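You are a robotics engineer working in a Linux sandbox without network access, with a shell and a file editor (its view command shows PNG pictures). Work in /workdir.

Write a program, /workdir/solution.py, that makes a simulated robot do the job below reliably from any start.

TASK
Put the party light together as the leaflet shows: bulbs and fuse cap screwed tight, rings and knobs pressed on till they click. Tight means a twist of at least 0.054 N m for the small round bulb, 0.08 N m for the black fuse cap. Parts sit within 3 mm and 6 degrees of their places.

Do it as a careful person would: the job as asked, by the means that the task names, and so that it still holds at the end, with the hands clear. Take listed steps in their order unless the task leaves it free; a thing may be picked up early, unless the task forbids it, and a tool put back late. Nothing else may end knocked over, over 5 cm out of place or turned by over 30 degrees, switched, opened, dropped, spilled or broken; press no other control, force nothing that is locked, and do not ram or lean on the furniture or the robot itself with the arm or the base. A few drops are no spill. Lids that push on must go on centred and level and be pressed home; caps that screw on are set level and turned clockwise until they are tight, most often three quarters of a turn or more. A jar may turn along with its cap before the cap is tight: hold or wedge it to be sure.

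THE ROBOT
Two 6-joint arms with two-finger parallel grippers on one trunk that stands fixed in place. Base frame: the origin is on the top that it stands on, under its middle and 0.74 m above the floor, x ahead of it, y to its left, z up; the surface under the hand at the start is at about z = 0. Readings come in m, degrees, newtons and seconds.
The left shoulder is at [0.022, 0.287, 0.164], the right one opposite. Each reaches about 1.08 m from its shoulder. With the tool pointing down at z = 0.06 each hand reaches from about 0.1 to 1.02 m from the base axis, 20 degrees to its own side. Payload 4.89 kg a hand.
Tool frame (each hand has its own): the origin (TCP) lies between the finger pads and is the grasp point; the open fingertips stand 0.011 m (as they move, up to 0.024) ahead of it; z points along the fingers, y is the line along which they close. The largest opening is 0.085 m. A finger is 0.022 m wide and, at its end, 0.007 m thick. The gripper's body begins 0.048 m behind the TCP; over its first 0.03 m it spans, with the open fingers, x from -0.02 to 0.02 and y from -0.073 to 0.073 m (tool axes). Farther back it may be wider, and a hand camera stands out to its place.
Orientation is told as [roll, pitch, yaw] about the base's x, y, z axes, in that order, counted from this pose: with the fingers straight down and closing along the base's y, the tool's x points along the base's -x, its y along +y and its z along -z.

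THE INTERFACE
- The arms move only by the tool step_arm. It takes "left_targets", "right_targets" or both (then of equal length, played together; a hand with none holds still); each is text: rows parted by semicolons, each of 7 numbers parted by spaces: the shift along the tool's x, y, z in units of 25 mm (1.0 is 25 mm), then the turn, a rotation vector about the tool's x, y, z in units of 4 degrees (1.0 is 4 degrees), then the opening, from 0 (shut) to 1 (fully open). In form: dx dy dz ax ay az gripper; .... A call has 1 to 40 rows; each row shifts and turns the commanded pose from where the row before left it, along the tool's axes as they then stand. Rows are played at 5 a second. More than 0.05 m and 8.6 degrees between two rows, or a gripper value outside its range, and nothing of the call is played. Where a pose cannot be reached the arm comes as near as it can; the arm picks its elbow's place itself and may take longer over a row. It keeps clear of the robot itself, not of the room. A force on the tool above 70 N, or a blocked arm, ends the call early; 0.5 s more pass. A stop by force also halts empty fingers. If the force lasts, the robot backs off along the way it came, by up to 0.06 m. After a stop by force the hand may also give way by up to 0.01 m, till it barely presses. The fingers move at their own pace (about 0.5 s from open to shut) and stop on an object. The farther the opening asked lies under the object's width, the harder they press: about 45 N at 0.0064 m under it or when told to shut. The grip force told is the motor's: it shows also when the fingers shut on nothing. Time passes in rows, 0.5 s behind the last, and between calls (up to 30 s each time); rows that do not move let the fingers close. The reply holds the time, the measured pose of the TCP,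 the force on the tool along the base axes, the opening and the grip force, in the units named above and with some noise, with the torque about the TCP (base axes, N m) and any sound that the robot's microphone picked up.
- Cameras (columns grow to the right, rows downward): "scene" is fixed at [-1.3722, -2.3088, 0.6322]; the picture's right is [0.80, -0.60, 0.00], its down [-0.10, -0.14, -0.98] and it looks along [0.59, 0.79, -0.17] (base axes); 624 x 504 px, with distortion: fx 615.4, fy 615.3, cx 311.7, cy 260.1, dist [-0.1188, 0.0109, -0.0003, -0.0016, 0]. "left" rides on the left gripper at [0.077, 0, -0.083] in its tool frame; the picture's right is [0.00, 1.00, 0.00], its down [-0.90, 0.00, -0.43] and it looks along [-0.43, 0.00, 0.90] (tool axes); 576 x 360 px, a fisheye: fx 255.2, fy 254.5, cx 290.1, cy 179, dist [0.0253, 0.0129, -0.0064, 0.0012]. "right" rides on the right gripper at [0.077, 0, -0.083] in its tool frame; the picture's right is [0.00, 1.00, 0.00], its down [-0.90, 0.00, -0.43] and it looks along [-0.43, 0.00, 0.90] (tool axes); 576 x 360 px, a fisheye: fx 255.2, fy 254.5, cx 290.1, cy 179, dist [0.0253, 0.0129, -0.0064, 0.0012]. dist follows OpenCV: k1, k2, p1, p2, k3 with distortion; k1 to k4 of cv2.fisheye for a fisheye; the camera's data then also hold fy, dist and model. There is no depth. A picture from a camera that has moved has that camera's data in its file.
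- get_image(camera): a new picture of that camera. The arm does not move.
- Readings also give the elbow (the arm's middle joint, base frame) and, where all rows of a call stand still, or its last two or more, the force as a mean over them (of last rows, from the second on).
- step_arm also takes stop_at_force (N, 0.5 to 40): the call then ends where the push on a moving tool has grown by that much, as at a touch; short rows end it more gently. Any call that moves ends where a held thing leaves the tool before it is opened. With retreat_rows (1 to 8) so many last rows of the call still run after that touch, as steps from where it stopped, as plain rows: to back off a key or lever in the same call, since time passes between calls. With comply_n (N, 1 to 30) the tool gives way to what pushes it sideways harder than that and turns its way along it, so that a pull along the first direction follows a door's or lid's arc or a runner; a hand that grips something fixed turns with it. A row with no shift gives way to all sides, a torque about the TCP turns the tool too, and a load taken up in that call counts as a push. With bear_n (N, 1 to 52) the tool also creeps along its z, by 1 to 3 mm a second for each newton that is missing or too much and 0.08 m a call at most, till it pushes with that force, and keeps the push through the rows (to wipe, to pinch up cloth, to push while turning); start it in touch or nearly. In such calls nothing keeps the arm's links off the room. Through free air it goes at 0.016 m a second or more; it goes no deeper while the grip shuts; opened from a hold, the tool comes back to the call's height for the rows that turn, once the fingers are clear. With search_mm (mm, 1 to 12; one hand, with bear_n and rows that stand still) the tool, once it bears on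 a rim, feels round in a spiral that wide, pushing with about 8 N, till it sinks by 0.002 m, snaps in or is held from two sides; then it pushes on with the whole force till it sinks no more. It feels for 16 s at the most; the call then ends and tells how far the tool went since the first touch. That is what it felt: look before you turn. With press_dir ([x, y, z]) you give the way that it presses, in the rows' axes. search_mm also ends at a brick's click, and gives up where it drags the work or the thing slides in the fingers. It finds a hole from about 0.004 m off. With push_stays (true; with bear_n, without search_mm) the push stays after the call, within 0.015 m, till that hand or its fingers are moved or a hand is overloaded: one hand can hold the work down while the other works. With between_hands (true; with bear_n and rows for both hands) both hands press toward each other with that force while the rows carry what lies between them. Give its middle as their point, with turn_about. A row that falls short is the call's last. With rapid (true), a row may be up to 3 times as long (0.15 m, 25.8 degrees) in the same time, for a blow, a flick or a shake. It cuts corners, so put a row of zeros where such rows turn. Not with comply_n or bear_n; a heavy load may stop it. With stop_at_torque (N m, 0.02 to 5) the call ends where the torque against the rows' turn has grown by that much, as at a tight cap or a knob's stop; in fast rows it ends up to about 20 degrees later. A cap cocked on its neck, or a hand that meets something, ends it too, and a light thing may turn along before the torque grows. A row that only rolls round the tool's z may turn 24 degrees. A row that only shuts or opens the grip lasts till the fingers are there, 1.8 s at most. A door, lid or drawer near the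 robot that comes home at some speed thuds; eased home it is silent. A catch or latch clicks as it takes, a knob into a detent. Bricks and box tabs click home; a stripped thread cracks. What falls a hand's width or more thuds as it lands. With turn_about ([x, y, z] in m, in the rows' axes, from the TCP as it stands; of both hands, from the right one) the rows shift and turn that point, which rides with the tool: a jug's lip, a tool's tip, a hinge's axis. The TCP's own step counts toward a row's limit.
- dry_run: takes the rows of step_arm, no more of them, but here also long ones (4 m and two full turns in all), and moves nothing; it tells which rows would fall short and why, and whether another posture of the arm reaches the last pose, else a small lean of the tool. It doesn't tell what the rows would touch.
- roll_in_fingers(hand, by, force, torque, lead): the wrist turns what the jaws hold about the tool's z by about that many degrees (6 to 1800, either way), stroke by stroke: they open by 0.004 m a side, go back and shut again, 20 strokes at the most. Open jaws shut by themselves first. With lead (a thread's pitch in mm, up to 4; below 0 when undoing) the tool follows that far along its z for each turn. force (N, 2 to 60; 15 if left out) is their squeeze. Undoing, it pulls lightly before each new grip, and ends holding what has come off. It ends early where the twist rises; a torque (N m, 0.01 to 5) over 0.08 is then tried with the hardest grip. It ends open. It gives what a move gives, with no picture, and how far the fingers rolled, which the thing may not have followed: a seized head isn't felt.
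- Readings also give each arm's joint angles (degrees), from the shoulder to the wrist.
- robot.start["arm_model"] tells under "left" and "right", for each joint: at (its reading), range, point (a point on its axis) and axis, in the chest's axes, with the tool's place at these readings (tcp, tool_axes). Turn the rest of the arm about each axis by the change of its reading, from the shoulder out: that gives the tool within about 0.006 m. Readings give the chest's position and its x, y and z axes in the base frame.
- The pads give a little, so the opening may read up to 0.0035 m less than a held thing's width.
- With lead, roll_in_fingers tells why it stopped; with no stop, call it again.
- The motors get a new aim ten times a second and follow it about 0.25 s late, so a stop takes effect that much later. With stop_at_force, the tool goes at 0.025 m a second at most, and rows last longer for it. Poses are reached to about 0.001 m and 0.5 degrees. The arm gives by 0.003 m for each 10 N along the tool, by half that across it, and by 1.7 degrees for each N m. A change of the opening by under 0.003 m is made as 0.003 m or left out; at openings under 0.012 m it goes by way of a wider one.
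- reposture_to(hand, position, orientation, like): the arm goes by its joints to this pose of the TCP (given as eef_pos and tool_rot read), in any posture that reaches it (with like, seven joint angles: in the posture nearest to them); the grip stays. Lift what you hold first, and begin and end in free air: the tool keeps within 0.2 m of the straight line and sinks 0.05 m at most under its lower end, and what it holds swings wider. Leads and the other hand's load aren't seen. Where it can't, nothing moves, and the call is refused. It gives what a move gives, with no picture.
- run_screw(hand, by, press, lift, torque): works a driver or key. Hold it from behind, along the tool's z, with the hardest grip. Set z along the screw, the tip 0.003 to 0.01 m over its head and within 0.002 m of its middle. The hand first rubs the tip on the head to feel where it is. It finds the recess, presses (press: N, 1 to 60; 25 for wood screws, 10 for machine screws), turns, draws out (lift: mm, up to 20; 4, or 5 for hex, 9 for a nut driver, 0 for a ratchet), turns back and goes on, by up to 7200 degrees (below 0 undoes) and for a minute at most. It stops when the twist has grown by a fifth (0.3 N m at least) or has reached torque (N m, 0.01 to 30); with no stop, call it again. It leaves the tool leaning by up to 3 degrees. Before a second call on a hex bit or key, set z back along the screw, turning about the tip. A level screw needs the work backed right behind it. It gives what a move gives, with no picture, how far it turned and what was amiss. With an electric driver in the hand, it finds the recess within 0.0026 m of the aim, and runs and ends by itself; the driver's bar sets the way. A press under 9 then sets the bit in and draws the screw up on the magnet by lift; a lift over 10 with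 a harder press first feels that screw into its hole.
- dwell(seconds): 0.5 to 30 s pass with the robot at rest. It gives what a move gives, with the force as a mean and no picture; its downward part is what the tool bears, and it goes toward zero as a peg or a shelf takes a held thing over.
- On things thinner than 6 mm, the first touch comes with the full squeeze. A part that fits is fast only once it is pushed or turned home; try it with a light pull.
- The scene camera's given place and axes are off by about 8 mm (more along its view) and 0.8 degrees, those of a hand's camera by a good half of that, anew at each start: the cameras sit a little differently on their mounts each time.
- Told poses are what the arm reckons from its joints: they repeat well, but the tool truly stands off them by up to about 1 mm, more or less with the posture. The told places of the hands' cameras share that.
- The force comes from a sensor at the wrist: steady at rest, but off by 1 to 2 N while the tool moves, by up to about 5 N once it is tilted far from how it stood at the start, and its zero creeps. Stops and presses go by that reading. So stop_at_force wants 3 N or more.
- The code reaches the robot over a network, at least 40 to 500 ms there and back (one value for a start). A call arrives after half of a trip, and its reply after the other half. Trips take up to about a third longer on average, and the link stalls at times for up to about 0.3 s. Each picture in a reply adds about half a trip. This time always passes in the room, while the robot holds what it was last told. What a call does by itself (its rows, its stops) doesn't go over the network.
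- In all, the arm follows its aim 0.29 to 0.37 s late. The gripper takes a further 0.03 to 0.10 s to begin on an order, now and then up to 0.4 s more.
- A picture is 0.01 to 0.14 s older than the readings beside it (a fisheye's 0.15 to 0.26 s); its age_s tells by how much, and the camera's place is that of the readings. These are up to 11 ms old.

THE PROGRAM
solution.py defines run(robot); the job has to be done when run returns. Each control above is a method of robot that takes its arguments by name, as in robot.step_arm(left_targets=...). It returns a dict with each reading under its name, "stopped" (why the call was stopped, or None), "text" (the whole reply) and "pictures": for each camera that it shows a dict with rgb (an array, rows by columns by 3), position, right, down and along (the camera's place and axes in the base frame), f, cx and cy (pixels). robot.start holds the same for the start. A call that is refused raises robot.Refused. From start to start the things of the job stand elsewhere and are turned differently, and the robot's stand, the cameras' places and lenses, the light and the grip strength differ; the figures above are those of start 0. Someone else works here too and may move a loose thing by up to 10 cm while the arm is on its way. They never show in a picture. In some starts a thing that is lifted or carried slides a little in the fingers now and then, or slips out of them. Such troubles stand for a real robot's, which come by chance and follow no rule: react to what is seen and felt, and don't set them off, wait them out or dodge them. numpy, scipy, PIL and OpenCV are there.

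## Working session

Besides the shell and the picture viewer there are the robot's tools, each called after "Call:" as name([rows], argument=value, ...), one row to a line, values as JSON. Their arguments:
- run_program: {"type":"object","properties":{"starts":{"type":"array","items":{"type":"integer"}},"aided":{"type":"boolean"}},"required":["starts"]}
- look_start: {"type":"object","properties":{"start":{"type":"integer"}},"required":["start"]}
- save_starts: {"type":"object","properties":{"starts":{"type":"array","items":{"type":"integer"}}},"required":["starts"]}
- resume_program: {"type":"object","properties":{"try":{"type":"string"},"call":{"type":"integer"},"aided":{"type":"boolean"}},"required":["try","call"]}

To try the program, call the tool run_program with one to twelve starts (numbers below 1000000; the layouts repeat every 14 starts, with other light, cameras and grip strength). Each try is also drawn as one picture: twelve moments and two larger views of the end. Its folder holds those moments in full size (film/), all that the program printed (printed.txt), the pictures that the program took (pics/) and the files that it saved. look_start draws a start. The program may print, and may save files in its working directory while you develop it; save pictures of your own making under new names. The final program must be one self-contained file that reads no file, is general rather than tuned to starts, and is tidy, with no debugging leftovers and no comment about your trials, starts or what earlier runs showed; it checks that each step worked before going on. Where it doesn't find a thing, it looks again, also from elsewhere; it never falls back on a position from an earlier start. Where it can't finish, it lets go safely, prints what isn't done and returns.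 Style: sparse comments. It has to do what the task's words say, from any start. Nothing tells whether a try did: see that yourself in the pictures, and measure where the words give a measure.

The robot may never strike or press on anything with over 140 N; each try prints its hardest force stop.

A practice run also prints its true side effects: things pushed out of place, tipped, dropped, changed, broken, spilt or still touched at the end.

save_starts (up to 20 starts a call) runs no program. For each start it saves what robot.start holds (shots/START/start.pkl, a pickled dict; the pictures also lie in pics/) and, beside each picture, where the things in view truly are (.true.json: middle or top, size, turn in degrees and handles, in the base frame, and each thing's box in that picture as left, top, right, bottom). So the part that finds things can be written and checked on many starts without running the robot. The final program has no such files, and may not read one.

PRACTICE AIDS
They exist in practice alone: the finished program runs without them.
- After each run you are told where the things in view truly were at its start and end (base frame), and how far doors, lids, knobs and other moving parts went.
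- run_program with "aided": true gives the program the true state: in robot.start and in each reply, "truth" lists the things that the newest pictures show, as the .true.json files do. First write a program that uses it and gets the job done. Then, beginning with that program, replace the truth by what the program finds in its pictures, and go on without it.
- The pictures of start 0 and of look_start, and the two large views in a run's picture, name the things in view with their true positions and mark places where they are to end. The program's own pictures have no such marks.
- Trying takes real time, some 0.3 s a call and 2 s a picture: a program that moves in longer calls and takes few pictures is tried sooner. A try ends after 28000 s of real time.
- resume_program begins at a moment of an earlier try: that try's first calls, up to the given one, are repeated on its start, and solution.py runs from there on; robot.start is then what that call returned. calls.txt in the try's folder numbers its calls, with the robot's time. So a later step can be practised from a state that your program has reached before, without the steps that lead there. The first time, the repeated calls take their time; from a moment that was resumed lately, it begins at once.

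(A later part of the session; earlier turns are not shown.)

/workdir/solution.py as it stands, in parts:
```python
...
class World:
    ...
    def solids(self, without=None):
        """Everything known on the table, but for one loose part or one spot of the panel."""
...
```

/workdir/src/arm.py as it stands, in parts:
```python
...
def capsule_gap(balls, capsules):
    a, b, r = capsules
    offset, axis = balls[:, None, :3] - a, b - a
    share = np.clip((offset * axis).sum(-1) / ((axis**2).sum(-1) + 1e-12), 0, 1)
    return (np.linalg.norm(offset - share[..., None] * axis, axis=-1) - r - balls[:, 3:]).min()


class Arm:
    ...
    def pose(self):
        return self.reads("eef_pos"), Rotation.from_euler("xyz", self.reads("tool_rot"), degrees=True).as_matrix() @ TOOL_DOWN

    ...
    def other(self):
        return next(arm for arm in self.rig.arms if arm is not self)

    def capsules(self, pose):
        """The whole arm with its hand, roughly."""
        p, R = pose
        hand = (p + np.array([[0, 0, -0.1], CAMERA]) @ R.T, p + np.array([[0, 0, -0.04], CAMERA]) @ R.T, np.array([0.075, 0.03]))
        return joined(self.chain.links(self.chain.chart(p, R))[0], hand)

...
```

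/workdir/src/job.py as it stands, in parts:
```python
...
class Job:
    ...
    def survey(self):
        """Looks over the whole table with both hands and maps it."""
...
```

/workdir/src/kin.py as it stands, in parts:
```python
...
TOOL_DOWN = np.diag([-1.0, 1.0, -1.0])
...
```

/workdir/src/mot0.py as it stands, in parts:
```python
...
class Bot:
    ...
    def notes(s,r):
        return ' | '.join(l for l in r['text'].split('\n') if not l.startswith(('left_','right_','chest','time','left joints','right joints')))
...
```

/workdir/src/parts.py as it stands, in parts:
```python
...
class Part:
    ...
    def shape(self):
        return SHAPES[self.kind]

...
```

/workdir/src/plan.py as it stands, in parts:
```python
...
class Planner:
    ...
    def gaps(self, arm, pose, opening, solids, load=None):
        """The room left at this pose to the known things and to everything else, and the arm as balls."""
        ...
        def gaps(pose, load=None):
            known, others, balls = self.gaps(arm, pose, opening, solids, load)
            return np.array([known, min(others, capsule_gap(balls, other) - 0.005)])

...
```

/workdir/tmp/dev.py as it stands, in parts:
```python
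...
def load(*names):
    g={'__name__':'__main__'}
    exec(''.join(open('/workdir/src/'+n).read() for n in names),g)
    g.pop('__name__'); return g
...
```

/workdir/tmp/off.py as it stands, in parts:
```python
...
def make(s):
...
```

```bash
cd /workdir && cat > tmp/summ.py <<'E'
import sys,re,glob
import numpy as np
def steps(f):
    cur=None
    for l in open(f):
        l=l.rstrip()
        if l.startswith('=='):
            if cur: yield cur
            cur=[l]
        elif cur is not None: cur.append(l)
    if cur: yield cur
def short(l):
    l=re.sub(r'np.float64|array|TRUE |believed ','',l); l=re.sub(r'\s+',' ',l).replace('[ ','[').replace(' ]',']').replace('tilt ','t')
    return l.strip()
def odd(st):
    t='\n'.join(st)
    if t.count('take ')!=1 or 'LOST' in t or 'Trace' in t or t.count(' down ')>1: return True
    for m in re.finditer(r'TRUE (hand|set|grip) \[(.*?)\] tilt (\d+)',t):
        if np.abs(np.array(m[2].split(),float)).max()>2.4 or (m[1]!='grip' and int(m[3])>3): return True
    return False
if __name__=='__main__':
  for f in sorted(glob.glob(f'/workdir/runs/{sys.argv[1]}*/notes.txt')):
    print('#',f.split('/')[-2])
    for st in steps(f):
        if odd(st) and (len(sys.argv)<3 or re.search(sys.argv[2],st[0])):
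            L=[short(l) for l in st if not re.match(r'\s+(pic|case|dry|glance \[\(|TRUE table|confirm|\[\d+ )',l)]
            print(' '.join(L)[:int(sys.argv[3]) if len(sys.argv)>3 else 700])
E
python3 tmp/summ.py 022 . 560
```

```text
# 022_start112
== bulb red t=256.0 call 133 take bulb [0.21 -0.043 0.012] right (0, 33) grip 0.0245 28.3 grip [-0.1 0.6 0.2] t77 seat (75,) hand [-1.3 0.7 -0.4] t8 0 hand [-1.6 1.6 0.6] t8 0 hand [0.6 -0.6 -0.4] t8 0 down 2.2 [0.1 0.1 -0.4] set [-0.8 -0.7 1.5] t0 rolled 1025.0 the twist at the wrist rose to the torque asked for z 48.2
== bulb yellow t=376.9 call 163 take bulb [0.343 -0.239 0.012] right (-180, 0) grip 0.0245 24.9 grip [-1.2 0.1 0.2] t77 lay down at [0.49 -0.33 0.03] take bulb [0.49 -0.33 0.012] right (0, 33) grip 0.0248 28.5 grip [0.3 -0.6 0.4] t77 seat (45,) hand [-1.5 0.1 0.9] t1 0 hand [-1.6 0.1 0.3] t1 0 down 5.2 [-0.5 0.2 0.4] hand [-0.9 -0.1 -0.1] t1 0 down 5.2 [0. 0.2 0.6] hand [-1.5 -0.5 -0.] t1 0 down 5.3 [-0.2 0. 0.4] hand [-0.9 0.1 0.3] t1 0 down 4.5 [-0.7 0.1 0.2] lay down at [0.173 0.216 0.029] take bulb [0.17 0.21 0.012] right (0, 40) grip 0.0245 27.7 gri
# 022_start113
== bulb red t=314.5 call 137 take bulb [0.406 -0.129 0.012] right (0, 40) grip 0.0247 20.6 grip [0.1 -0.7 0.3] t77 seat (135,) hand [0.1 -0. 1.] t1 0 hand [0.2 -0.8 0.8] t0 0 down 3.9 [1.5 -1.3 -0.9] hand [-0.5 -0.7 0.4] t0 0 down 4.0 [2. -1. -1.6] hand [-0.8 -0.6 0.3] t1 0 down 3.4 [1.2 -1.4 -1.7] set [0.7 -0.8 0.] t0 rolled 1079.0 the twist at the wrist rose to the torque asked for z 47.1
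== bulb yellow t=450.0 call 174 take bulb [0.597 -0.154 0.012] right (45, -25) grip 0.0244 17.8 grip [0.5 -1.4 -0.] t77 lay down at [0.447 -0.208 0.03] take bulb [0.45 -0.21 0.012] right (0, 40) grip 0.0247 20.5 grip [-0.1 -0.4 0.2] t77 seat (105,) hand [-0.2 -0.3 -0.] t0 0 hand [-0.2 -0.6 -0.] t0 0 down 3.4 [0.7 -1.1 -0.5] set [1. -0.7 0.] t0 rolled 1034.0 the twist at the wrist rose to the torque asked for z 46.9
== bulb green t=598.1 call 216 take bulb [0.248 -0.154 0.012] left (-15, 33) take bulb [0.249 -0.155 0.012] left (0, 40) grip 0.0247 18.9 grip [151.4 -74.7 126.5] t77 seat (45,) hand [82.5 60.3 4.4] t0 0 hand [63.6 60.9 -22.] t0 0 down -0.0 [2.4 2. -0.4] set [-89.4 -2.4 -8.] t0 rolled 1073.0 the twist at the wrist rose to the torque asked for z 45.8
== bulb blue t=756.5 call 253 take bulb [0.409 -0.003 0.012] right (0, 33) grip 0.0247 19.3 grip [0.1 -0.8 0.3] t77 seat (30,) hand [-0.6 0.4 0.7] t0 0 hand [-0.2 0.7 0.3] t0 0 down 3.6 [-1.6 -2.5 2.5] hand [-0.6 0.3 0.2] t0 0 down 3.5 [-1.4 -2.2 1.9] hand [-0.8 0.2 0.1] t0 0 down 3.5 [-1.3 -2.8 2.3] hand [-0.6 0.3 0.1] t0 0 down 3.4 [-1.7 -1.7 1.9] set [-0.6 -0.5 0.] t0 rolled 1040.0 None z 48.3 rolled 28.0 the twist at the wrist rose to the torque asked for z 48.6
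== dome yellow t=956.8 call 316 take yellow dome [0.309 0.647 0.] left (-75, 0) grip 0.0468 23.5 grip [-0.1 -0.6 -0.] t0 seat (165,) hand [0.2 -0.7 0.1] t0 0 hand [-0.2 0.3 0.2] t0 0 down 13.6 [1.6 1. 0.1] felt -0.6 [1.7 2.4 1.6] set [-1.4 -2.8 0.] t0
== ring yellow t=1145.0 call 405 take ring [0.338 -0.18 0.] right (75, 0) grip 0.0593 20.3 grip [-87.9 -20.4 -0.7] t0 seat (135,) hand [-0.2 -0.2 -2.1] t1 0 hand [-0.3 0. -2.] t0 0 down 0.5 [-0.3 -0.3 0.] set [0.2 0.1 0.2] t0 touch z 34.4 press 30 True z 33.2
== fuse None t=1310.5 call 492 take fuse [0.163 -0.26 0.005] right (45, 12) grip 0.006 47.4 grip [-0.3 -0.3 -0.1] t1 seat (135,) hand [-0.1 -1.2 -0.4] t1 0 hand [-0.1 -1.2 -0.2] t1 0 down -0.1 [-1.2 -0.3 0.] set [1.3 1. -3.] t0
# 022_start114
== bulb yellow t=393.0 call 166 take bulb [0.356 -0.28 0.012] right (-165, 0) take bulb [0.4 -0.549 0.012] right (0, 40) grip 0.0248 21.0 grip [111.1 -217.2 93.2] t77 seat (15,) hand [15.2 84.6 57.5] t0 0 hand [-4.1 84.6 30.6] t0 0 down -0.1 [0.8 0. -2.] set [-1.3 87.3 -8.8] t0 rolled 1060.0 None z 48.5 rolled 8.0 the twist at the wrist rose to the torque asked for z 48.3
== bulb green t=521.0 call 200 take bulb [0.554 -0.322 0.012] right (-180, 12) grip 0.0245 20.3 grip [-0.7 -0.4 0.] t77 lay down at [0.491 -0.392 0.031] take bulb [0.49 -0.39 0.012] right (0, 40) grip 0.0248 21.1 grip [0.9 0.5 1.] t77 seat (-15,) hand [0. -0.2 1.8] t0 0 hand [0.2 -0.5 1.5] t0 0 down -0.1 [-0.4 -0.3 -1.4] set [0.5 -0.6 -0.8] t0 rolled 1050.0 None z 47.6 rolled 26.0 the twist at the wrist rose to the torque asked for z 47.6
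== bulb blue t=671.8 call 244 take bulb [0.356 -0.281 0.012] right (0, -15) grip 0.0245 20.7 grip [0.3 -0.6 0.1] t77 lay down at [0.43 -0.311 0.03] take bulb [0.43 -0.31 0.012] right (0, 33) grip 0.0248 21.1 grip [1.7 -0.5 1.3] t77 seat (-45,) hand [0.7 -0.6 0.5] t3 0 hand [1. -0.8 0.8] t3 0 down -0.3 [0.4 -0.9 -0.7] set [-0. -0.6 -0.8] t0 rolled 1050.0 None z 49.7 rolled 18.0 the twist at the wrist rose to the torque asked for z 49.6
== ring yellow t=1026.2 call 397 take ring [0.454 -0.097 0.] right (30, 0) grip 0.0592 21.4 grip [26.8 211.2 -58.5] t0 seat (45,) hand [-61.1 63.1 89.9] t0 0 hand [-61.1 63.1 58.2] t0 0 down 0.3 [-2. -1.1 -1.] set [-1.6 87.8 -1.6] t0 touch z 34.4 press 30 True z 33.1
== ring green t=1072.8 call 426 take ring [0.341 -0.38 0.] right (-15, 0) grip 0.0592 21.1 grip [0.1 0. -0.5] t0 seat (-45,) hand [-0.5 -0. 0.] t0 0 hand [-0.4 -0. -0.5] t0 0 down 30.0 [-0.1 -1.1 -0.9] felt 24.1 [0.2 1.9 7.2] hand [-0.6 0. -1.6] t18 0 hand [-0.2 0.3 -1.4] t18 0 down 26.1 [-0.5 -1.3 -0.1] felt 23.7 [1.4 -0.6 6.5] hand [0.1 0.2 -2.8] t23 0 hand [-0. -0.5 0.7] t22 0 down 26.6 [0. -1.7 -0.1] felt 24.8 [-2.9 -1.7 8.4] hand [0.6 0.2 -1.4] t22 0 hand [0.1 0.1 -1.4] t23 0 down 24.7 [0.1 -1. 0.3] felt 25.2 [-0.6 -0.3 0.2] lay down at [0.15 -0.17 
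== ring blue t=1252.7 call 500 take ring [0.472 -0.556 0.] right (-105, 0) grip 0.0592 20.8 grip [0.3 0.2 -0.5] t0 seat (-60,) LOST 0.0541 at [0.473 -0.5564 0.1926] search ring at [0.473 -0.5564] take ring [0.487 -0.551 0.] right (-120, 0) search ring at [0.604 -0.592] search ring at [-0.06 0.4] search ring at [-0.052 -0.4] search ring at [0.076 0.016] search ring at [-0.06 0.04] search ring at [0.46 0.72] search ring at [0.132 -0.344] search ring at [-0.036 0.576] search ring at [0.092 0.512] search ring at [0.14 -0.696] search ring at [0.436 -0.712] se
== fuse None t=1454.5 call 602 take fuse [0.215 -0.479 0.005] right (-180, -15) grip 0.0065 41.1 grip [0.1 -0.1 -0.] t1 seat (45,) hand [0.2 -0.5 0.5] t0 0 hand [-0.2 -0.1 -0.2] t1 0 down 0.4 [-0.8 -1.3 -1.] set [0.6 -0.2 -3.] t0
# 022_start115
== bulb red t=256.4 call 135 take bulb [0.013 -0.209 0.012] right (0, 40) grip 0.0248 17.9 grip [0.4 0.5 0.6] t77 seat (60,) hand [0.4 0.4 0.8] t0 0 hand [136.6 109.8 20.5] t77 0 down 3.3 [0.2 -1. 1.2] set [-144.3 -29.9 -84.] t77 rolled 1060.0 None z 48.1 rolled 8.0 the twist at the wrist rose to the torque asked for z 48.8
== bulb yellow t=381.1 call 165 take bulb [0.203 0.043 0.012] right (0, 0) grip 0.0244 17.6 grip [0.5 1. 0.2] t77 lay down at [0.15 0.05 0.03] take bulb [0.15 0.05 0.012] right (0, 40) grip 0.0248 17.8 grip [0.6 0.1 0.7] t77 seat (30,) hand [0.4 0.2 0.7] t1 0 hand [0.1 0.4 0.3] t1 0 down -0.7 [0. -1.1 1.7] set [-0. 1. -1.] t0 rolled 1050.0 None z 47.4 rolled 18.0 the twist at the wrist rose to the torque asked for z 47.4
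== bulb blue t=637.2 call 238 no way to bulb [0.2058531 0.14864702 0.0121] search bulb at [0.16276288 0.52843617] search bulb at [0.604 -0.488] search bulb at [-0.06 0.392] search bulb at [-0.06 -0.392] search bulb at [0.636 -0.392] search bulb at [0.068 0.032] search bulb at [-0.06 0.04] search bulb at [0.004 0.328] search bulb at [0.46 0.768] search bulb at [0.492 0.68] search bulb at [0.156 -0.448] search bulb at [-0.06 -0.464] search bulb at [0.66 0.672] search bulb at [0.14 -0.36] search bulb at [0.14 0.368] search bulb at [0.132 0.68] search bulb a
== fuse None t=1279.3 call 528 take fuse [0.217 -0.404 0.005] right (-180, -15) grip 0.0064 35.5 grip [1.7 0.4 -0.4] t0 seat (45,) hand [0.3 0.7 -0.3] t0 0 hand [0.1 0.1 -0.1] t0 0 down -0.3 [0.3 0.2 1.7] set [0.5 0.7 -3.] t0
== cap None t=1312.7 call 547 take cap [0.509 -0.211 0.] right (15, 0) take cap [0.509 -0.211 0.] right (15, 0) glance [] take cap [0.5 -0.141 0.] right (15, 0) grip 0.0244 18.1 seat (45,) down 0.9 [-0.1 0.6 1.3] rolled 1060.0 None z 44.3 rolled 9.0 the twist at the wrist rose to the torque asked for z 44.2
== knob None t=1437.5 call 583 take knob [0.127 -0.281 0.] left (-75, 0) take knob [0.479 -0.412 0.] right (-15, 0) grip 0.0256 18.4 grip [-0.4 0.6 -0.2] t0 seat (-30,) hand [0.4 -0.2 -0.3] t0 0 hand [-98.2 -476.8 77.9] t0 0 down 1.4 [0.3 -0.5 1.8] set [-153.3 -462.7 -60.9] t0 touch z 44.8 press 30 False z 44.3 press 42 True z 43.1
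== knob None t=1521.4 call 622 take knob [0.126 -0.279 0.] left (-60, 0) grip 0.0256 18.4 grip [-1.9 0.4 -0.2] t0 seat (-30,) hand [-2.5 -0.1 -0.4] t0 0 hand [0.1 0. 0.5] t0 0 down 8.3 [-0.7 0.1 0.6] felt 0.0 [-0.5 -1.2 0.8] set [0.8 0.5 0.1] t0 touch z 44.8 press 30 True z 43.1
# 022_start117
== reflector blue t=307.1 call 120 take reflector [0.248 0.659 0.] left (60, 0) grip 0.0375 21.4 grip [0.5 0.1 0.] t0 seat (-60,) hand [0.4 -0.2 -1.9] t0 0 hand [-0.2 0.5 -2.5] t0 0 hand [0.2 -0.6 0.8] t0 0 down 0.5 [-0.8 0.3 1.5] set [-0.4 -0.4 -0.] t0
== bulb yellow t=514.4 call 173 take bulb [0.557 -0.233 0.012] right (0, 0) grip 0.0243 18.1 grip [-76.7 -215.2 -0.2] t77 lay down at [0.49 -0.29 0.03] take bulb [0.491 -0.29 0.012] right (0, 40) grip 0.0249 18.3 grip [-41.8 -135.1 -34.8] t77 seat (15,) hand [13.6 85.4 55.7] t0 0 hand [-4.8 85.4 30.4] t0 0 down 4.0 [0. -1.4 0.5] hand [-4.7 85.1 30.9] t0 0 down 0.2 [-0.4 -0.9 0.6] set [0.1 88. -8.] t0 rolled 1060.0 None z 48.9 rolled 9.0 the twist at the wrist rose to the torque asked for z 49.0
== bulb green t=689.9 call 222 take bulb [0.348 -0.336 0.012] left (0, 40) grip 0.0243 21.4 grip [0.8 -2.2 0.9] t77 seat (-45,) hand [-0.1 -1.6 1.] t11 0 hand [0.3 -1.9 0.4] t12 0 down 5.4 [-0.2 0.1 0.4] hand [0.3 -1.8 0.5] t11 0 down 5.4 [-0.3 0. 0.4] hand [0.3 -2.1 0.7] t11 0 down 5.5 [-0.2 0.5 0.7] hand [0.3 -1.3 0.5] t11 0 down 5.6 [-0.2 -0.4 0.5] lay down at [0.234 0.403 0.028] take bulb [0.23 0.41 0.012] left (0, 40) grip 0.0243 18.4 grip [0.6 -1.1 0.7] t77 seat (-45,) hand [0.6 -0.8 -0.2] t6 0 hand [-0.1 -0.4 0.3] t6 0 down 4.0 [-0.7 0.3 1.] hand 
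== bulb blue t=979.5 call 326 search bulb at [0.0585491 0.01144222] search bulb at [0.612 -0.392] search bulb at [-0.06 0.4] search bulb at [0.652 -0.288] search bulb at [0.476 0.792] search bulb at [-0.052 -0.464] search bulb at [0.66 -0.52] search bulb at [0.676 0.312] search bulb at [-0.06 0.04] search bulb at [0.156 -0.44] search bulb at [0.116 0.528] search bulb at [-0.044 -0.384] search bulb at [0.676 -0.056] search bulb at [-0.004 0.344] search bulb at [0.076 -0.312] search bulb at [0.116 0.344] search bulb at [0.14 -0.368] search bulb at [0.484 -
== ring red t=1475.7 call 498 take ring [0.095 0.079 0.] left (-75, 0) no room take ring [0.468 -0.151 0.] right (15, 0) grip 0.0591 21.5 grip [0.7 -0.3 -0.5] t0 seat (-150,) hand [-0.1 -0.2 -2.5] t2 0 hand [-276.2 50.8 115.7] t0 0 down 0.8 [-2.1 1.9 0.3] set [-212.9 -183.2 -58.8] t0 touch z 34.9 press 30 True z 33.9
== ring blue t=1696.3 call 591 take ring [0.094 0.08 0.] right (-15, 0) grip 0.0591 21.9 grip [-0.8 -0.1 -0.5] t0 lay down at [0.15 -0.11 0.023] take ring [0.15 -0.11 0.] left (-60, 0) grip 0.0591 21.4 grip [-0.5 0.1 -0.5] t0 seat (-45,) hand [-0.1 0.6 0.5] t0 0 hand [0.1 0.3 0.2] t0 0 down 1.4 [-2.1 1.4 1.1] set [-0.5 0.7 0.2] t0 touch z 35.2 press 30 True z 34.2
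== fuse None t=1808.3 call 637 take fuse [0.227 -0.33 0.005] left (-75, 0) grip 0.006 43.6 grip [-0.2 0.7 0.] t0 seat (45,) hand [-0.3 -0.4 -0.2] t0 0 hand [-0.8 -0.5 0.1] t0 0 down -0.5 [-1. 0.7 0.5] set [0.1 -0.5 -3.] t0
# 022_start119
== reflector yellow t=172.5 call 78 take reflector [0.196 0.395 0.] right (135, 0) take reflector [0.195 0.396 0.] left (0, 33) no room take reflector [0.196 0.396 0.] right (-165, -25) grip 0.0369 17.9 grip [-0.3 0.6 0.2] t0 seat (-60,) hand [-0.5 -0.5 -0.6] t0 0 hand [-1.3 0.1 -0.1] t0 0 down 10.7 [0.8 1.5 0.7] felt -0.6 [1.9 1.3 1.3] set [-0.1 0. -0.] t0
== bulb red t=376.2 call 155 take bulb [0.344 -0.496 0.012] right (-180, 0) grip 0.0243 17.8 grip [-0. -0.3 0.2] t77 lay down at [0.45 -0.45 0.031] take bulb [0.45 -0.45 0.012] right (0, 40) grip 0.0249 18.7 grip [0.2 -0.1 0.4] t77 seat (-30,) hand [-0. -0.5 1.3] t0 0 hand [0. -0.4 0.1] t0 0 down 0.2 [0.5 2.3 1.5] set [-0.5 -0.2 -0.] t0 rolled 1060.0 None z 47.5 rolled 9.0 the twist at the wrist rose to the torque asked for z 47.4
== bulb green t=675.3 call 231 take bulb [0.304 -0.178 0.012] left (0, 40) grip 0.0249 17.5 grip [-0. 0.2 0.2] t77 seat (-120,) hand [-0.5 0.2 0.4] t0 0 hand [-0.2 -0. 0.3] t1 0 down 4.1 [-2. -1.1 -0.6] hand [0.4 -0.4 0.] t1 0 down 2.2 [-1.6 0.7 -0.5] set [0.4 0.9 -0.] t0 rolled 1040.0 None z 46.8 rolled 98.0 the twist at the wrist rose to the torque asked for z 46.0
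== bulb blue t=825.2 call 267 search bulb at [0.66 -0.376] search bulb at [0.604 -0.488] search bulb at [-0.06 0.392] search bulb at [-0.06 -0.424] search bulb at [-0.004 0.336] search bulb at [0.036 -0.2] take bulb [0.032 -0.203 0.012] left (0, 40) grip 0.0243 17.9 grip [0.5 -0.3 0.7] t77 seat (-150,) hand [0.1 0.1 0.6] t1 0 hand [65.8 58.3 -22.5] t0 0 down 0.2 [-2. 0.8 -0.3] set [86.4 -17. -8.] t0 rolled 1050.0 None z 47.3 rolled 19.0 the twist at the wrist rose to the torque asked for z 47.2
== fuse None t=1370.4 call 495 take fuse [0.223 -0.34 0.005] right (60, 12) grip 0.0063 36.1 grip [-1.3 0.1 -0.3] t0 seat (0,) hand [-2. -0.7 -0.6] t0 0 hand [-0.9 0.4 0.1] t0 0 down 16.5 [-0.3 -1.2 0.5] hand [-0.3 -0. 0.4] t0 0 down 15.5 [-0.3 -1.9 0.1] hand [-0.7 0.3 0.8] t0 0 down 0.5 [-0.7 -1.5 0.4] set [0.3 0.3 -3.] t0
# 022_start124
== bulb red t=287.6 call 138 take bulb [0.091 -0.29 0.012] left (0, -15) grip 0.0248 24.0 grip [0.1 0.3 0.2] t77 lay down at [0.148 -0.267 0.031] take bulb [0.149 -0.27 0.012] left (15, 40) grip 0.0248 24.0 grip [0.5 0. 0.7] t77 seat (45,) hand [0. -0.7 0.5] t2 0 hand [0.1 -1.6 0.9] t2 0 down 4.2 [0.4 0.5 2.] hand [0.5 -0.9 0.6] t2 0 down 4.0 [0. 0.5 1.4] hand [0.2 -1.2 0.2] t2 0 down 2.8 [0. 0.7 1.4] set [-0.2 0.2 0.] t0 rolled 1079.0 the twist at the wrist rose to the torque asked for z 47.7
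== bulb green t=552.1 call 218 take bulb [0.462 -0.007 0.012] right (0, 0) grip 0.0244 23.7 grip [1. -0.4 0.2] t77 lay down at [0.45 -0.15 0.031] take bulb [0.449 -0.149 0.012] right (-15, 40) grip 0.0248 26.4 grip [0.5 -0.7 0.7] t77 seat (-15,) hand [0.6 -0.6 -0.] t0 0 hand [0.6 -0.1 -0.2] t0 0 down 4.1 [0. -0.9 -0.9] hand [0.5 -0.4 -0.4] t0 0 down 4.2 [-0.3 -0.8 -0.9] hand [0.9 -0.6 0.] t0 0 down 4.1 [0.4 -0.6 -1.] hand [0.7 -0.2 -0.6] t1 0 down 3.7 [0.3 -0.7 -1.] lay down at [0.149 0.079 0.029] take bulb [0.15 0.07 0.012] right (0, 33) grip 0.0244 23.
== bulb blue t=775.5 call 303 take bulb [0.532 -0.334 0.012] right (0, 40) grip 0.0244 23.7 grip [0.2 -1.6 0.4] t77 seat (-45,) hand [0.2 -0.8 0.3] t6 0 hand [0.6 -1.2 0.2] t6 0 down 3.7 [0.6 -1.7 1.2] hand [0.5 -1.6 0.2] t6 0 down 4.2 [0.2 -2.1 1.2] hand [0.1 -1.7 -0.2] t6 0 down 2.7 [0.4 -1.9 0.5] set [-2.1 0.4 0.] t0 rolled 1050.0 None z 47.4 rolled 18.0 the twist at the wrist rose to the torque asked for z 47.4
== dome blue t=1016.3 call 398 take blue dome [0.43 0.467 0.] left (30, 0) grip 0.046 23.7 grip [0.1 -0.3 0.] t0 seat (-45,) LOST 0.0404 at [0.4147 0.4113 0.162] search dome at [0.4147 0.4113] take blue dome [0.488 0.309 0.] left (75, -15) grip 0.0468 29.7 grip [-8.6 -0.5 3.3] t93 seat (-45,) hand [-8.4 0.4 2.9] t93 0 hand [-0.4 0.4 0.8] t93 0 down 39.9 [0.3 -0.1 1.6] felt 39.8 [-0.7 -1.8 7.7] hand [-0.4 -0.1 0.1] t93 0 hand [-0.6 -0.4 0.5] t93 0 down 39.7 [0.1 0.8 1.2] felt 39.7 [0.1 -1.9 7.9] hand [-0.1 -0. 0.6] t93 0 hand [-0.5 -0.5 0.5] t93 0 down 39
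# 022_start125
== bulb yellow t=386.6 call 170 take bulb [0.346 -0.261 0.012] right (0, 40) grip 0.0249 27.6 grip [0.4 0.1 0.6] t77 seat (45,) hand [1.9 0.4 0.8] t0 0 hand [-35.3 63.9 55.2] t0 0 down 2.2 [-0.5 0.4 -0.4] set [-1.3 88.4 -8.7] t0 rolled 1040.0 None z 47.6 rolled 78.0 the twist at the wrist rose to the torque asked for z 47.2
== bulb green t=505.7 call 199 take bulb [0.152 -0.032 0.012] right (0, 33) grip 0.0249 27.1 grip [1. 0.4 0.9] t77 seat (-15,) hand [2.1 0.1 0.1] t1 0 hand [1.8 -0. -0.1] t1 0 down 4.3 [0.3 -0.7 -0.4] hand [1.9 -0.1 -0.3] t1 0 down 3.3 [0.5 -0.9 -0.8] set [-2.2 0.5 -0.7] t0 rolled 1050.0 None z 48.3 rolled 19.0 the twist at the wrist rose to the torque asked for z 48.2
== dome red t=761.7 call 263 take red dome [0.149 0.256 0.] right (45, 0) grip 0.0468 27.8 grip [1.5 0.3 -0.] t0 lay down at [0.15 -0.05 0.035] take red dome [0.149 -0.05 0.] left (-60, 0) take red dome [0.149 -0.051 0.] left (-60, 0) glance [] take red dome [0.176 0.004 0.] left (-30, 0) grip 0.0468 28.0 grip [1.2 0.2 -0.] t0 seat (45,) hand [0.5 -0.2 -0.6] t0 0 hand [0.8 0.4 -0.2] t0 0 down 13.4 [0.6 -0.6 1.5] felt -1.1 [0.1 -0.6 1.7] set [-1.2 -1.5 -0.7] t0
== ring red t=959.1 call 366 take ring [0.52 -0.28 0.] left (-105, 12) grip 0.0585 22.4 grip [-0.1 0.1 -0.5] t0 lay down at [0.489 -0.311 0.024] take ring [0.49 -0.31 0.] right (0, 0) grip 0.0591 26.4 grip [0.7 0.8 -0.5] t0 lay down at [0.491 -0.31 0.022] take ring [0.49 -0.31 0.] right (0, 0) grip 0.0591 27.5 grip [1. 0.6 -0.5] t0 lay down at [0.49 -0.31 0.023] take ring [0.49 -0.31 0.] right (0, 0) grip 0.0591 27.4 grip [0.9 0.2 -0.5] t0 lay down at [0.49 -0.31 0.022] take ring [0.49 -0.31 0.] right (0, 0) grip 0.0591 27.2 grip [0.4 -0. -0.5] t0 lay do
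```

```bash
cd /workdir && grep -h "^   dry [lr]" runs/022_start*/notes.txt | sed 's/.*\] //' | sed 's/[0-9]\+\(\.[0-9]*\)\?/N/g' | cut -c1-200 | sort | uniq -c | sort -rn | head -8; grep -c "^   dry [lr]" runs/022_start*/notes.txt | tr '\n' ' '; grep -h "^   dry [lr]" runs/022_start125/notes.txt | tr -s ' ' | awk 'NR%14==1' | cut -c1-330 | head -8
```

```text
     88    dry run says no: right (N,)
     73 right hand would fall short: row N, N, N, N (row N: the arm would meet the other arm; short by N m and N degrees; another posture of the arm reaches the last pose)
     71    dry run says no: right (-N,)
     36 right hand would fall short: row N, N, N (row N: the arm would meet the other arm; short by N m and N degrees; another posture of the arm reaches the last pose)
     34 degrees about the base axes)
     18    dry run says no: right (N, N)
     12 right hand would fall short: row N, N, N, N, N, N (row N: the arm would meet the other arm; short by N m and N degrees; another posture of the arm reaches the last pose)
     10 right hand would fall short: row N, N, N, N, N, N, N, N, N (row N: the arm would meet the other arm; short by N m and N degrees; another posture of the arm reaches the last pose)
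runs/022_start112/notes.txt:0 runs/022_start113/notes.txt:32 runs/022_start114/notes.txt:2 runs/022_start115/notes.txt:6 runs/022_start117/notes.txt:109 runs/022_start119/notes.txt:16 runs/022_start124/notes.txt:22 runs/022_start125/notes.txt:228  dry right [ 58.02 0.73 0.11 -0. 90. 143.02] [-90.02 0.3 0.3 -0.03 90.03 0.01] right hand would fall short: row 13, 14 (row 13: the arm would meet the other arm; short by 0.0 m and 16.0 degrees; another posture of the arm reaches the last pose)
 dry right [57.91 0.73 0.1 0. 89.9 -2.09] [-125.3 0.3 0.3 -0.2 90. -0.1] right hand would fall short: row 4, 5, 6 (row 4: the arm would meet the other arm; short by 0.021 m and 2.0 degrees; another posture of the arm reaches the last pose)
 dry right [ 57.94 0.73 0.1 0.09 89.95 -62.06] [-125.3 0.3 0.3 -0.2 90. -0.1] right hand would fall short: row 7, 8, 9, 10, 11 (row 7: the arm would meet the other arm; short by 0.02 m and 7.0 degrees; another posture of the arm reaches the last pose)
 dry right [ 57.96 0.73 0.1 -0.09 90.05 117.96] [-125.3 0.3 0.3 -0.2 90. -0.1] right hand would fall short: row 8, 9, 10, 11, 12, 13, 14 (row 8: the arm would meet the other arm; short by 0.009 m and 5.0 degrees; another posture of the arm reaches the last pose)
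 dry right [ 57.99 0.73 0.1 0.02 90.1 -167.01] [-125.3 0.3 0.3 -0.2 90. -0.1] right hand would fall short: row 13, 14, 15, 16, 17, 18 (row 13: the arm would meet the other arm; short by 0.009 m and 8.0 degrees; another posture of the arm reaches the last pose)
 dry right [ 58.01 0.73 0.08 0.07 89.88 -76.99] [-89.9 0.3 0.3 0. 90.09 0.1 ] right hand would fall short: row 30, 31, 32, 33, 34, 35, 36, 37, 38 (row 30: the arm would meet the other arm; short by 0.027 m and 0.0 degrees; another posture of the arm reaches the last pose)
 dry right [ 58.01 0.73 0.08 0.07 90.12 163.01] [-124.95 0.3 0.3 -0.03 90.03 0.02] right hand would fall short: row 29, 30, 31, 32 (row 29: the arm would meet the other arm; short by 0.012 m and 0.0 degrees; another posture of the arm reaches the last pose)
 dry right [ 57.94 0.73 0.08 -0.03 89.86 -32.06] [-124.95 0.3 0.3 -0.03 90.03 0.02] right hand would fall short: row 27, 28, 29, 30 (row 27: the arm would meet the other arm; short by 0.014 m and 0.0 degrees; another posture of the arm reaches the last pose)
```

View /workdir/runs/022_start117/film/07_1283s.png

```text
The path /workdir/runs/022_start117/film/07_1283s.png does not exist. Please provide a valid path.
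```

```bash
cd /workdir/tmp && cat > t1.py <<'E'
from off import *
job=make(0); A={a.hand:a for a in job.arms}
out=[]
for f in glob.glob('/workdir/runs/022*/notes.txt'):
    for l in open(f):
        m=re.match(r'   dry (left|right) \[(.*?)\] \[(.*?)\] (.*)',l)
        if m and 'other arm' in m[4]:
            a=A[m[1]]; c=np.array(m[2].split(),float); o=np.array(m[3].split(),float)
            balls=job.planner.gaps(a,a.chain.pose(c),0.06,job.world.solids())[2]
            out.append((round(capsule_gap(balls,a.other.capsules(a.other.chain.pose(o))),3),f[-13:-10],m[1],np.round(c[:3],2).tolist(),round(o[0]),re.search(r'short by (\S+)',m[4])[1]))
        elif m: print(f[-13:-10],re.sub(r'\s+',' ',l)[:230])
out.sort(reverse=True)
print(len(out),np.percentile([o[0] for o in out],[0,25,50,75,90,100]))
for o in out[:60:6]: print(o)
E
python3 t1.py | tail -22; ls ../runs/022_start117/film
```

```text
124  dry left [76.64 0.7 0.03 -0. 90. 10.01] [-125. 0.3 0.3 -0.03 90.03 0. ] left hand would fall short: row 14 (row 14: the arm would meet the robot's body; short by 0.025 m and 0.0 degrees; no clear posture reaches the last pose fro
124  dry left [69.66 0.68 0.03 32.66 84.97 7.79] [-158.05 0.3 0.3 0.03 90. -0.05] left hand would fall short: row 11 (row 11: the arm would meet the robot's body; short by 0.013 m and 0.0 degrees; no clear posture reaches the last pos
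114  dry left [-28.75 0.16 0.04 12. 89.74 1.22] [-55.04 0.3 0.3 0. 90. -0.04] left hand would fall short: row 27 (row 27: the arm would meet the robot's body; short by 0.022 m and 0.0 degrees; no clear posture reaches the last pose fr
113  dry left [ 36.74 0.12 0.03 27.02 109.71 -33.48] [-55.03 0.3 0.3 -0.2 90.3 0.17] left hand would fall short: row 18, 19, 20, 21, 22 (row 18: the arm would meet the robot's body; short by 0.011 m and 4.0 degrees; another posture of
113  dry left [ 43.83 0.12 0.03 24.21 113.14 -41.14] [-55.03 0.3 0.3 -0.2 90.3 0.17] left hand would fall short: row 20, 21, 22, 23, 24 (row 20: the arm would meet the robot's body; short by 0.008 m and 3.0 degrees; another posture of
113  dry right [ 71.29 0.8 0.03 -0. 90. -48.71] [-157.9 0.3 0.3 0.1 90. 0.1] right hand would fall short: row 12 (row 12: the arm would meet the robot's body; short by 0.026 m and 0.0 degrees; no clear posture reaches the last pose fr
113  dry right [ 45.5 0.16 0.03 11.63 92.98 -14.2 ] [-124.99 0.3 0.3 0.03 90.09 0.1 ] right hand would fall short: row 16 (row 16: the arm would meet the robot's body; short by 0.014 m and 0.0 degrees; no clear posture reaches the las
117  dry right [ 72.87 0.73 0.03 -0. 90. -92.13] [-124.83 0.3 0.3 -0.3 90.3 0.37] right hand would fall short: row 40 (row 40: the arm would meet the robot's body; short by 0.005 m and 0.0 degrees; no clear posture reaches the last po
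115  dry left [-98.86 0.09 0.14 24.74 93.73 -8.04] [-54.61 0.3 0.3 -0.1 90.1 0.09] left hand would fall short: row 9 (row 9: the arm would meet the robot's body; short by 0.018 m and 4.0 degrees; no clear posture reaches the last pose
115  dry right [ 71.2 0.76 0.03 -0. 90. -33.8 ] [-158.06 0.3 0.3 -0.06 89.94 -0.12] right hand would fall short: row 40 (row 40: the arm would meet the robot's body; short by 0.014 m and 0.0 degrees; no clear posture reaches the last 
115  dry right [-28.33 0.13 0.05 11.03 100.23 137.66] [-54.96 0.3 0.3 0.06 90.03 0.04] right hand would fall short: row 16, 17, 19, 20 (row 16: the arm would meet the robot's body; short by 0.007 m and 0.0 degrees; another posture of 
191 [0.012 0.068 0.076 0.077 0.169 0.293]
(np.float64(0.293), '117', 'right', [-55.0, 0.3, 0.3], -90, '0.013')
(np.float64(0.228), '117', 'right', [43.77, 0.47, 0.08], -55, '0.027')
(np.float64(0.208), '117', 'right', [43.58, 0.47, 0.08], -55, '0.027')
(np.float64(0.169), '113', 'left', [-158.0, 0.3, 0.3], 63, '0.006')
(np.float64(0.088), '113', 'left', [-125.0, 0.3, 0.3], 63, '0.003')
(np.float64(0.078), '125', 'right', [57.93, 0.73, 0.08], -125, '0.012')
(np.float64(0.077), '125', 'right', [58.02, 0.73, 0.08], -125, '0.015')
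(np.float64(0.077), '125', 'right', [58.01, 0.73, 0.08], -125, '0.012')
(np.float64(0.077), '125', 'right', [57.99, 0.73, 0.08], -125, '0.012')
(np.float64(0.077), '125', 'right', [57.97, 0.73, 0.08], -125, '0.012')
00_0s.png
01_49s.png
02_101s.png
03_174s.png
04_250s.png
05_405s.png
06_669s.png
07_1012s.png
08_1187s.png
09_1498s.png
10_1755s.png
11_2138s.png
```

```bash
cd /workdir/tmp && python3 - <<'E'
import cv2,numpy as np
a=[cv2.imread(f'/workdir/runs/022_start117/film/{n}.png') for n in ('07_1012s','08_1187s')]
print(a[0].shape); cv2.imwrite('m1.png',np.hstack([cv2.resize(x,None,fx=560/x.shape[1],fy=560/x.shape[1]) for x in a]))
E
grep -n "blocked\|above 70\|stopped in" ../runs/022_start117/log.txt | grep -v "as much as was asked\|sank\|left the tool" | cut -c1-200 | head; python3 - <<'E'
import re,numpy as np
t=open('/workdir/runs/022_start117/log.txt').read().split('## ')[1:]
rows=[]
for c in t:
    m=re.search(r'right_eef_pos: \[(.*?)\]',c); e=re.search(r'right_elbow: \[(.*?)\]',c); f=re.search(r'right_wrist_force: \[(.*?)\]',c); j=re.search(r'right_joint angles: \[(.*?)\]',c)
    if m and e: rows.append((int(c.split()[0]),eval(m[1]),eval(e[1]),eval(f[1]),j and j[1]))
for r in sorted(rows,key=lambda r:min(r[1][1],r[2][1]))[:12:2]: print(r)
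E
```

```text
(400, 640, 3)
5649:stopped in row 7 (right hand): the arm was blocked (hand on something outside); the commanded pose is now the measured one
5676:stopped in row 2 (right hand): the arm was blocked (hand on something outside); the commanded pose is now the measured one
5728:stopped in row 4 (right hand): the arm was blocked (hand on something outside); the commanded pose is now the measured one
5755:stopped in row 3 (right hand): the arm was blocked (hand on something outside); the commanded pose is now the measured one
(223, (-0.0982, -0.7378, 0.2888), (0.1862, -0.3179, 0.5571), (0.5, -0.6, 0.5), '-138.5, -22.3, 0.0, 116.2, 93.7, 90.1, 1.2')
(611, (0.1949, -0.721, 0.2993), (0.0669, -0.2281, 0.5429), (1.0, 0.6, -0.1), '-90.0, -26.9, 0.0, 117.2, 90.6, 89.8, -0.6')
(615, (0.1949, -0.721, 0.2993), (0.0669, -0.2281, 0.5429), (1.0, 0.4, 0.1), '-90.0, -26.9, 0.0, 117.2, 90.6, 89.8, -0.6')
(621, (0.1949, -0.721, 0.2993), (0.0669, -0.2281, 0.5429), (1.0, 0.4, 0.1), '-90.0, -26.9, 0.0, 117.2, 90.6, 89.8, -0.6')
(625, (0.1949, -0.721, 0.2993), (0.0669, -0.2281, 0.5429), (0.9, 0.4, 0.1), '-90.0, -26.9, 0.0, 117.2, 90.6, 89.8, -0.6')
(630, (0.1949, -0.721, 0.2993), (0.0669, -0.2281, 0.5429), (0.9, 0.1, 0.2), '-90.0, -26.9, 0.0, 117.2, 90.6, 89.8, -0.6')
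```

View /workdir/tmp/m1.png

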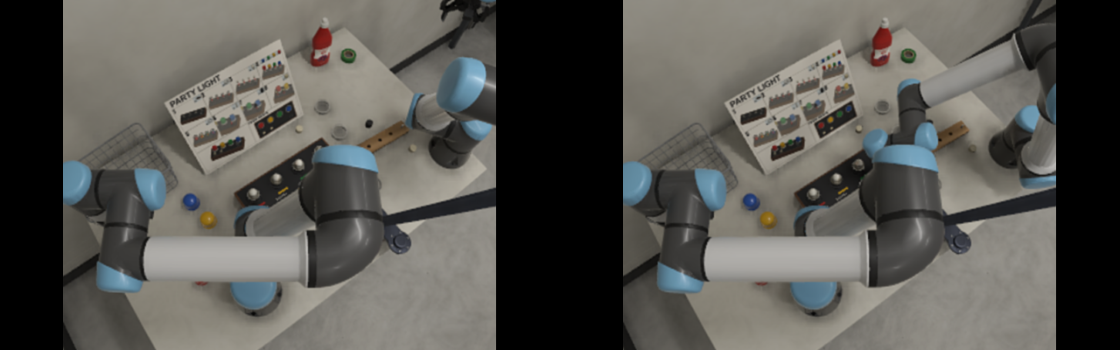

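```bash
cd /workdir && python3 - <<'E'
import re,numpy as np
t=open('/workdir/runs/022_start117/log.txt').read().split('## ')[1:]
for c in t[218:228]:
    g=lambda k:(re.search(k+r': \[(.*?)\]',c) or [0,''])[1]
    s=re.search(r'stopped.*',c)
    print(c.split()[:2],g('right_eef_pos'),'|',g('right_tool_rot'),'|',g('right_wrist_force'),'|',s and s[0][:70])
E
cd tmp; python3 - <<'E'
import cv2,numpy as np
a=[cv2.imread(f'/workdir/shots/{n}/pics/000_scene.png') for n in (0,5,7,12)]
cv2.imwrite('m1.png',np.vstack([np.hstack([cv2.resize(x,None,fx=.75,fy=.75,interpolation=cv2.INTER_AREA) for x in a[i:i+2]]) for i in (0,2)]))
import json
for n in range(14):
    d=json.load(open(f'/workdir/shots/{n}/pics/000_scene.json')); print(n,np.round(d['position'],2),end='; ')
E
```

```text
['219', 'roll_in_fingers'] 0.3076, 0.174, 0.107 | -0.2, 0.1, 46.6 | 0.5, -0.1, 0.5 | stopped: the twist at the wrist rose to the torque asked for
['220', 'step_arm'] 0.3076, 0.174, 0.107 | -0.2, 0.1, 46.6 | 0.5, -0.3, 1.1 | None
['221', 'step_arm'] 0.3073, 0.1737, 0.1672 | -0.2, 0.1, 46.6 | 0.0, -0.6, 0.3 | None
['222', 'get_image']  |  |  | None
['223', 'step_arm'] -0.0982, -0.7378, 0.2888 | -0.1, 0.2, -139.7 | 0.5, -0.6, 0.5 | None
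['224', 'step_arm'] -0.1652, -0.6577, 0.3004 | 0.0, -0.1, -157.9 | 0.0, 0.0, 0.4 | None
['225', 'step_arm'] -0.1653, -0.6577, 0.3004 | 0.0, -0.1, -157.9 | 0.0, 0.4, -0.1 | None
['226', 'step_arm'] -0.1653, -0.6576, 0.3004 | 0.0, -0.1, -157.9 | 0.0, 0.4, -0.3 | None
['227', 'get_image']  |  |  | None
['228', 'step_arm'] -0.1652, -0.6577, 0.3004 | 0.0, -0.1, -157.9 | 0.0, 0.3, -0.2 | None
0 [-1.37 -2.31  0.63]; 1 [0.01 0.07 1.14]; 2 [-0.02 -0.04  1.15]; 3 [-0.01  0.02  1.23]; 4 [0.01 0.09 1.22]; 5 [-0.    0.    1.18]; 6 [-0.24  0.35  1.44]; 7 [0.04 0.22 1.16]; 8 [ 0.01 -0.36  1.2 ]; 9 [ 0.03 -0.    1.14]; 10 [0.06 0.08 1.18]; 11 [ 0.02 -0.27  1.13]; 12 [ 0.   -0.06  1.26]; 13 [-0.03  0.07  1.24]; 
```

View /workdir/tmp/m1.png

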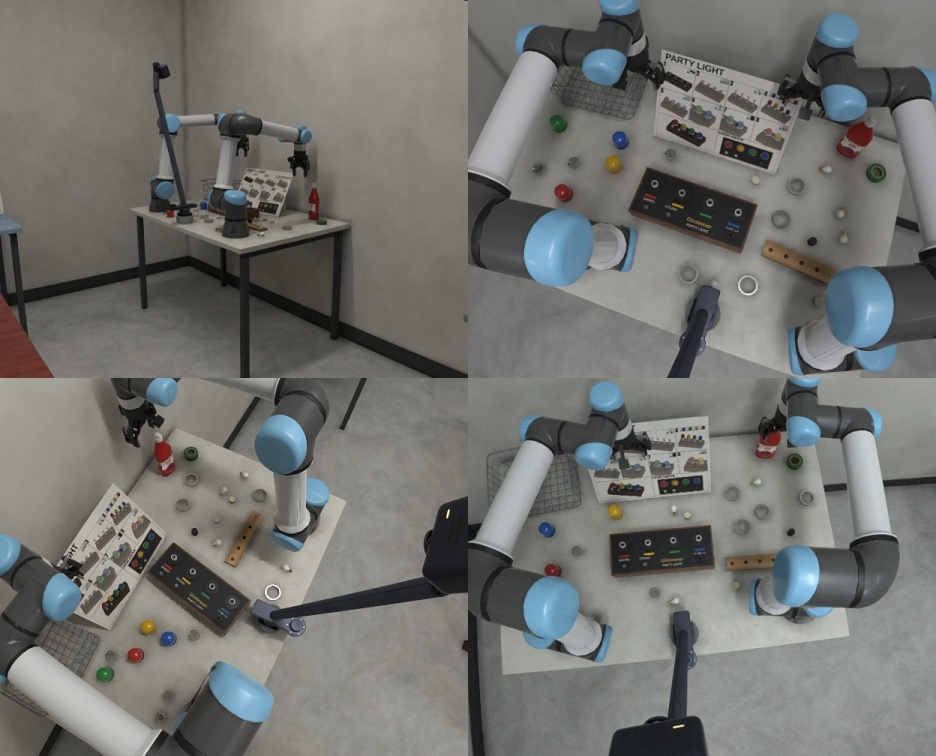

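```bash
cd /workdir && python3 - <<'E'
import re,numpy as np
t=open('/workdir/runs/022_start117/log.txt').read().split('## ')[1:]
idx=[i for i,c in enumerate(t) if 'blocked' in c]
for c in t[idx[0]-1:idx[-1]+2]:
    g=lambda k:(re.search(k+r': \[(.*?)\]',c) or [0,''])[1]
    s=re.search(r'stopped.*',c)
    print(c.split()[:2],g('right_eef_pos'),'|',g('right_tool_rot'),'|',g('right_wrist_force'),'|',s and s[0][:70])
E
grep -B3 -A3 "blocked" runs/022_start117/notes.txt | cut -c1-110 | head -12; grep -l blocked runs/02*/log.txt; python3 - <<'E'
import json,glob
for s in range(14):
    pass
import re
for f in sorted(glob.glob('/workdir/runs/008_start*/survey.pkl'))[:1]: print(f)
E
```

```text
['343', 'get_image']  |  |  | None
['344', 'step_arm'] 0.6026, -0.4322, 0.1382 | -0.6, 24.4, -14.4 | 1.9, 0.7, 0.7 | stopped in row 7 (right hand): the arm was blocked (hand on something 
['345', 'get_image']  |  |  | None
['346', 'step_arm'] 0.5901, -0.4318, 0.1373 | -0.4, 24.6, -14.3 | 1.8, 1.1, -0.3 | stopped in row 2 (right hand): the arm was blocked (hand on something 
['347', 'get_image']  |  |  | None
['348', 'step_arm'] 0.5901, -0.4319, 0.1374 | -0.5, 24.6, -14.3 | 2.2, 1.3, -0.3 | None
['349', 'step_arm'] 0.5838, -0.4268, 0.1373 | -0.3, 25.9, -13.3 | 1.8, 0.8, 0.6 | stopped in row 4 (right hand): the arm was blocked (hand on something 
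['350', 'get_image']  |  |  | None
['351', 'step_arm'] 0.5809, -0.4223, 0.1273 | -0.2, 26.7, -12.5 | 2.1, 1.3, 0.3 | stopped in row 3 (right hand): the arm was blocked (hand on something 
['352', 'get_image']  |  |  | None
   pic 106 glance
   search bulb at [ 0.516 -0.496]
   pic 107 glance
   [344 step] the right wrist leant on something, up to 293 N | hardest press of base, trunk or arm so far: 24
take bulb [ 0.653 -0.393  0.012] right (0, 33)
   pic 108 glance
   glance [(array([0., 0.]), np.float64(0.4))]
   TRUE table [-339.4  479.4   74.8] tilt 0
   [346 step] the right wrist leant on something, up to 75 N | hardest press of base, trunk or arm so far: 246
   pic 109 confirm
   confirm [0. 0.] 0.0 0.00
   TRUE table [-339.4  479.4   74.8] tilt 0
runs/022_start117/log.txt
/workdir/runs/008_start0/survey.pkl
```

```bash
cd /workdir/tmp && cat > t2.py <<'E'
from off import *
job=make(0); A={a.hand:a for a in job.arms}
a=A['right']
for p,r in (([0.6026,-0.4322,0.1382],[-0.6,24.4,-14.4]),([0.5901,-0.4318,0.1373],[-0.4,24.6,-14.3]),([0.5809,-0.4223,0.1273],[-0.2,26.7,-12.5]),([0.6246,-0.3298,0.2661],[0,0,0])):
    R=Rotation.from_euler('xyz',r,degrees=True).as_matrix()@TOOL_DOWN
    b=job.planner.gaps(a,(np.array(p),R),0.06,job.world.solids())[2]; i=np.argmax(b[:,0]+b[:,3]); print(np.round(b[i],3),round(b[i,0]+b[i,3],3))
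# wall from start 0 scene: skirting line
mx=0
for f in glob.glob('/workdir/runs/022*/log.txt'):
    best=0
    for c in open(f).read().split('## ')[1:]:
        for h in A:
            m=re.search(h+r'_eef_pos: \[(.*?)\]',c); e=re.search(h+r'_tool_rot: \[(.*?)\]',c)
            if m and e:
                R=Rotation.from_euler('xyz',eval(e[1]),degrees=True).as_matrix()@TOOL_DOWN
                L=A[h].capsules((np.array(eval(m[1])),R)); best=max(best,(np.maximum(L[0][:,0],L[1][:,0])+L[2]).max())
    print(f[-11:-8],round(best,3),end='; ')
E
python3 t2.py; grep -h -o "\(wire basket\|insulating tape\|dish soap\|leaflet[a-z ]*\) middle \[[^]]*\]" -r ../runs/*/ --include=*.txt | sort | uniq -c | head
```

```text
[ 0.709 -0.457  0.354  0.04 ] 0.749
[ 0.697 -0.457  0.353  0.04 ] 0.737
[ 0.696 -0.447  0.361  0.04 ] 0.736
[ 0.635 -0.331  0.508  0.04 ] 0.675
119 0.679; 124 0.668; 114 0.711; 113 0.661; 125 0.674; 117 0.749; 115 0.68; 112 0.686; 
```

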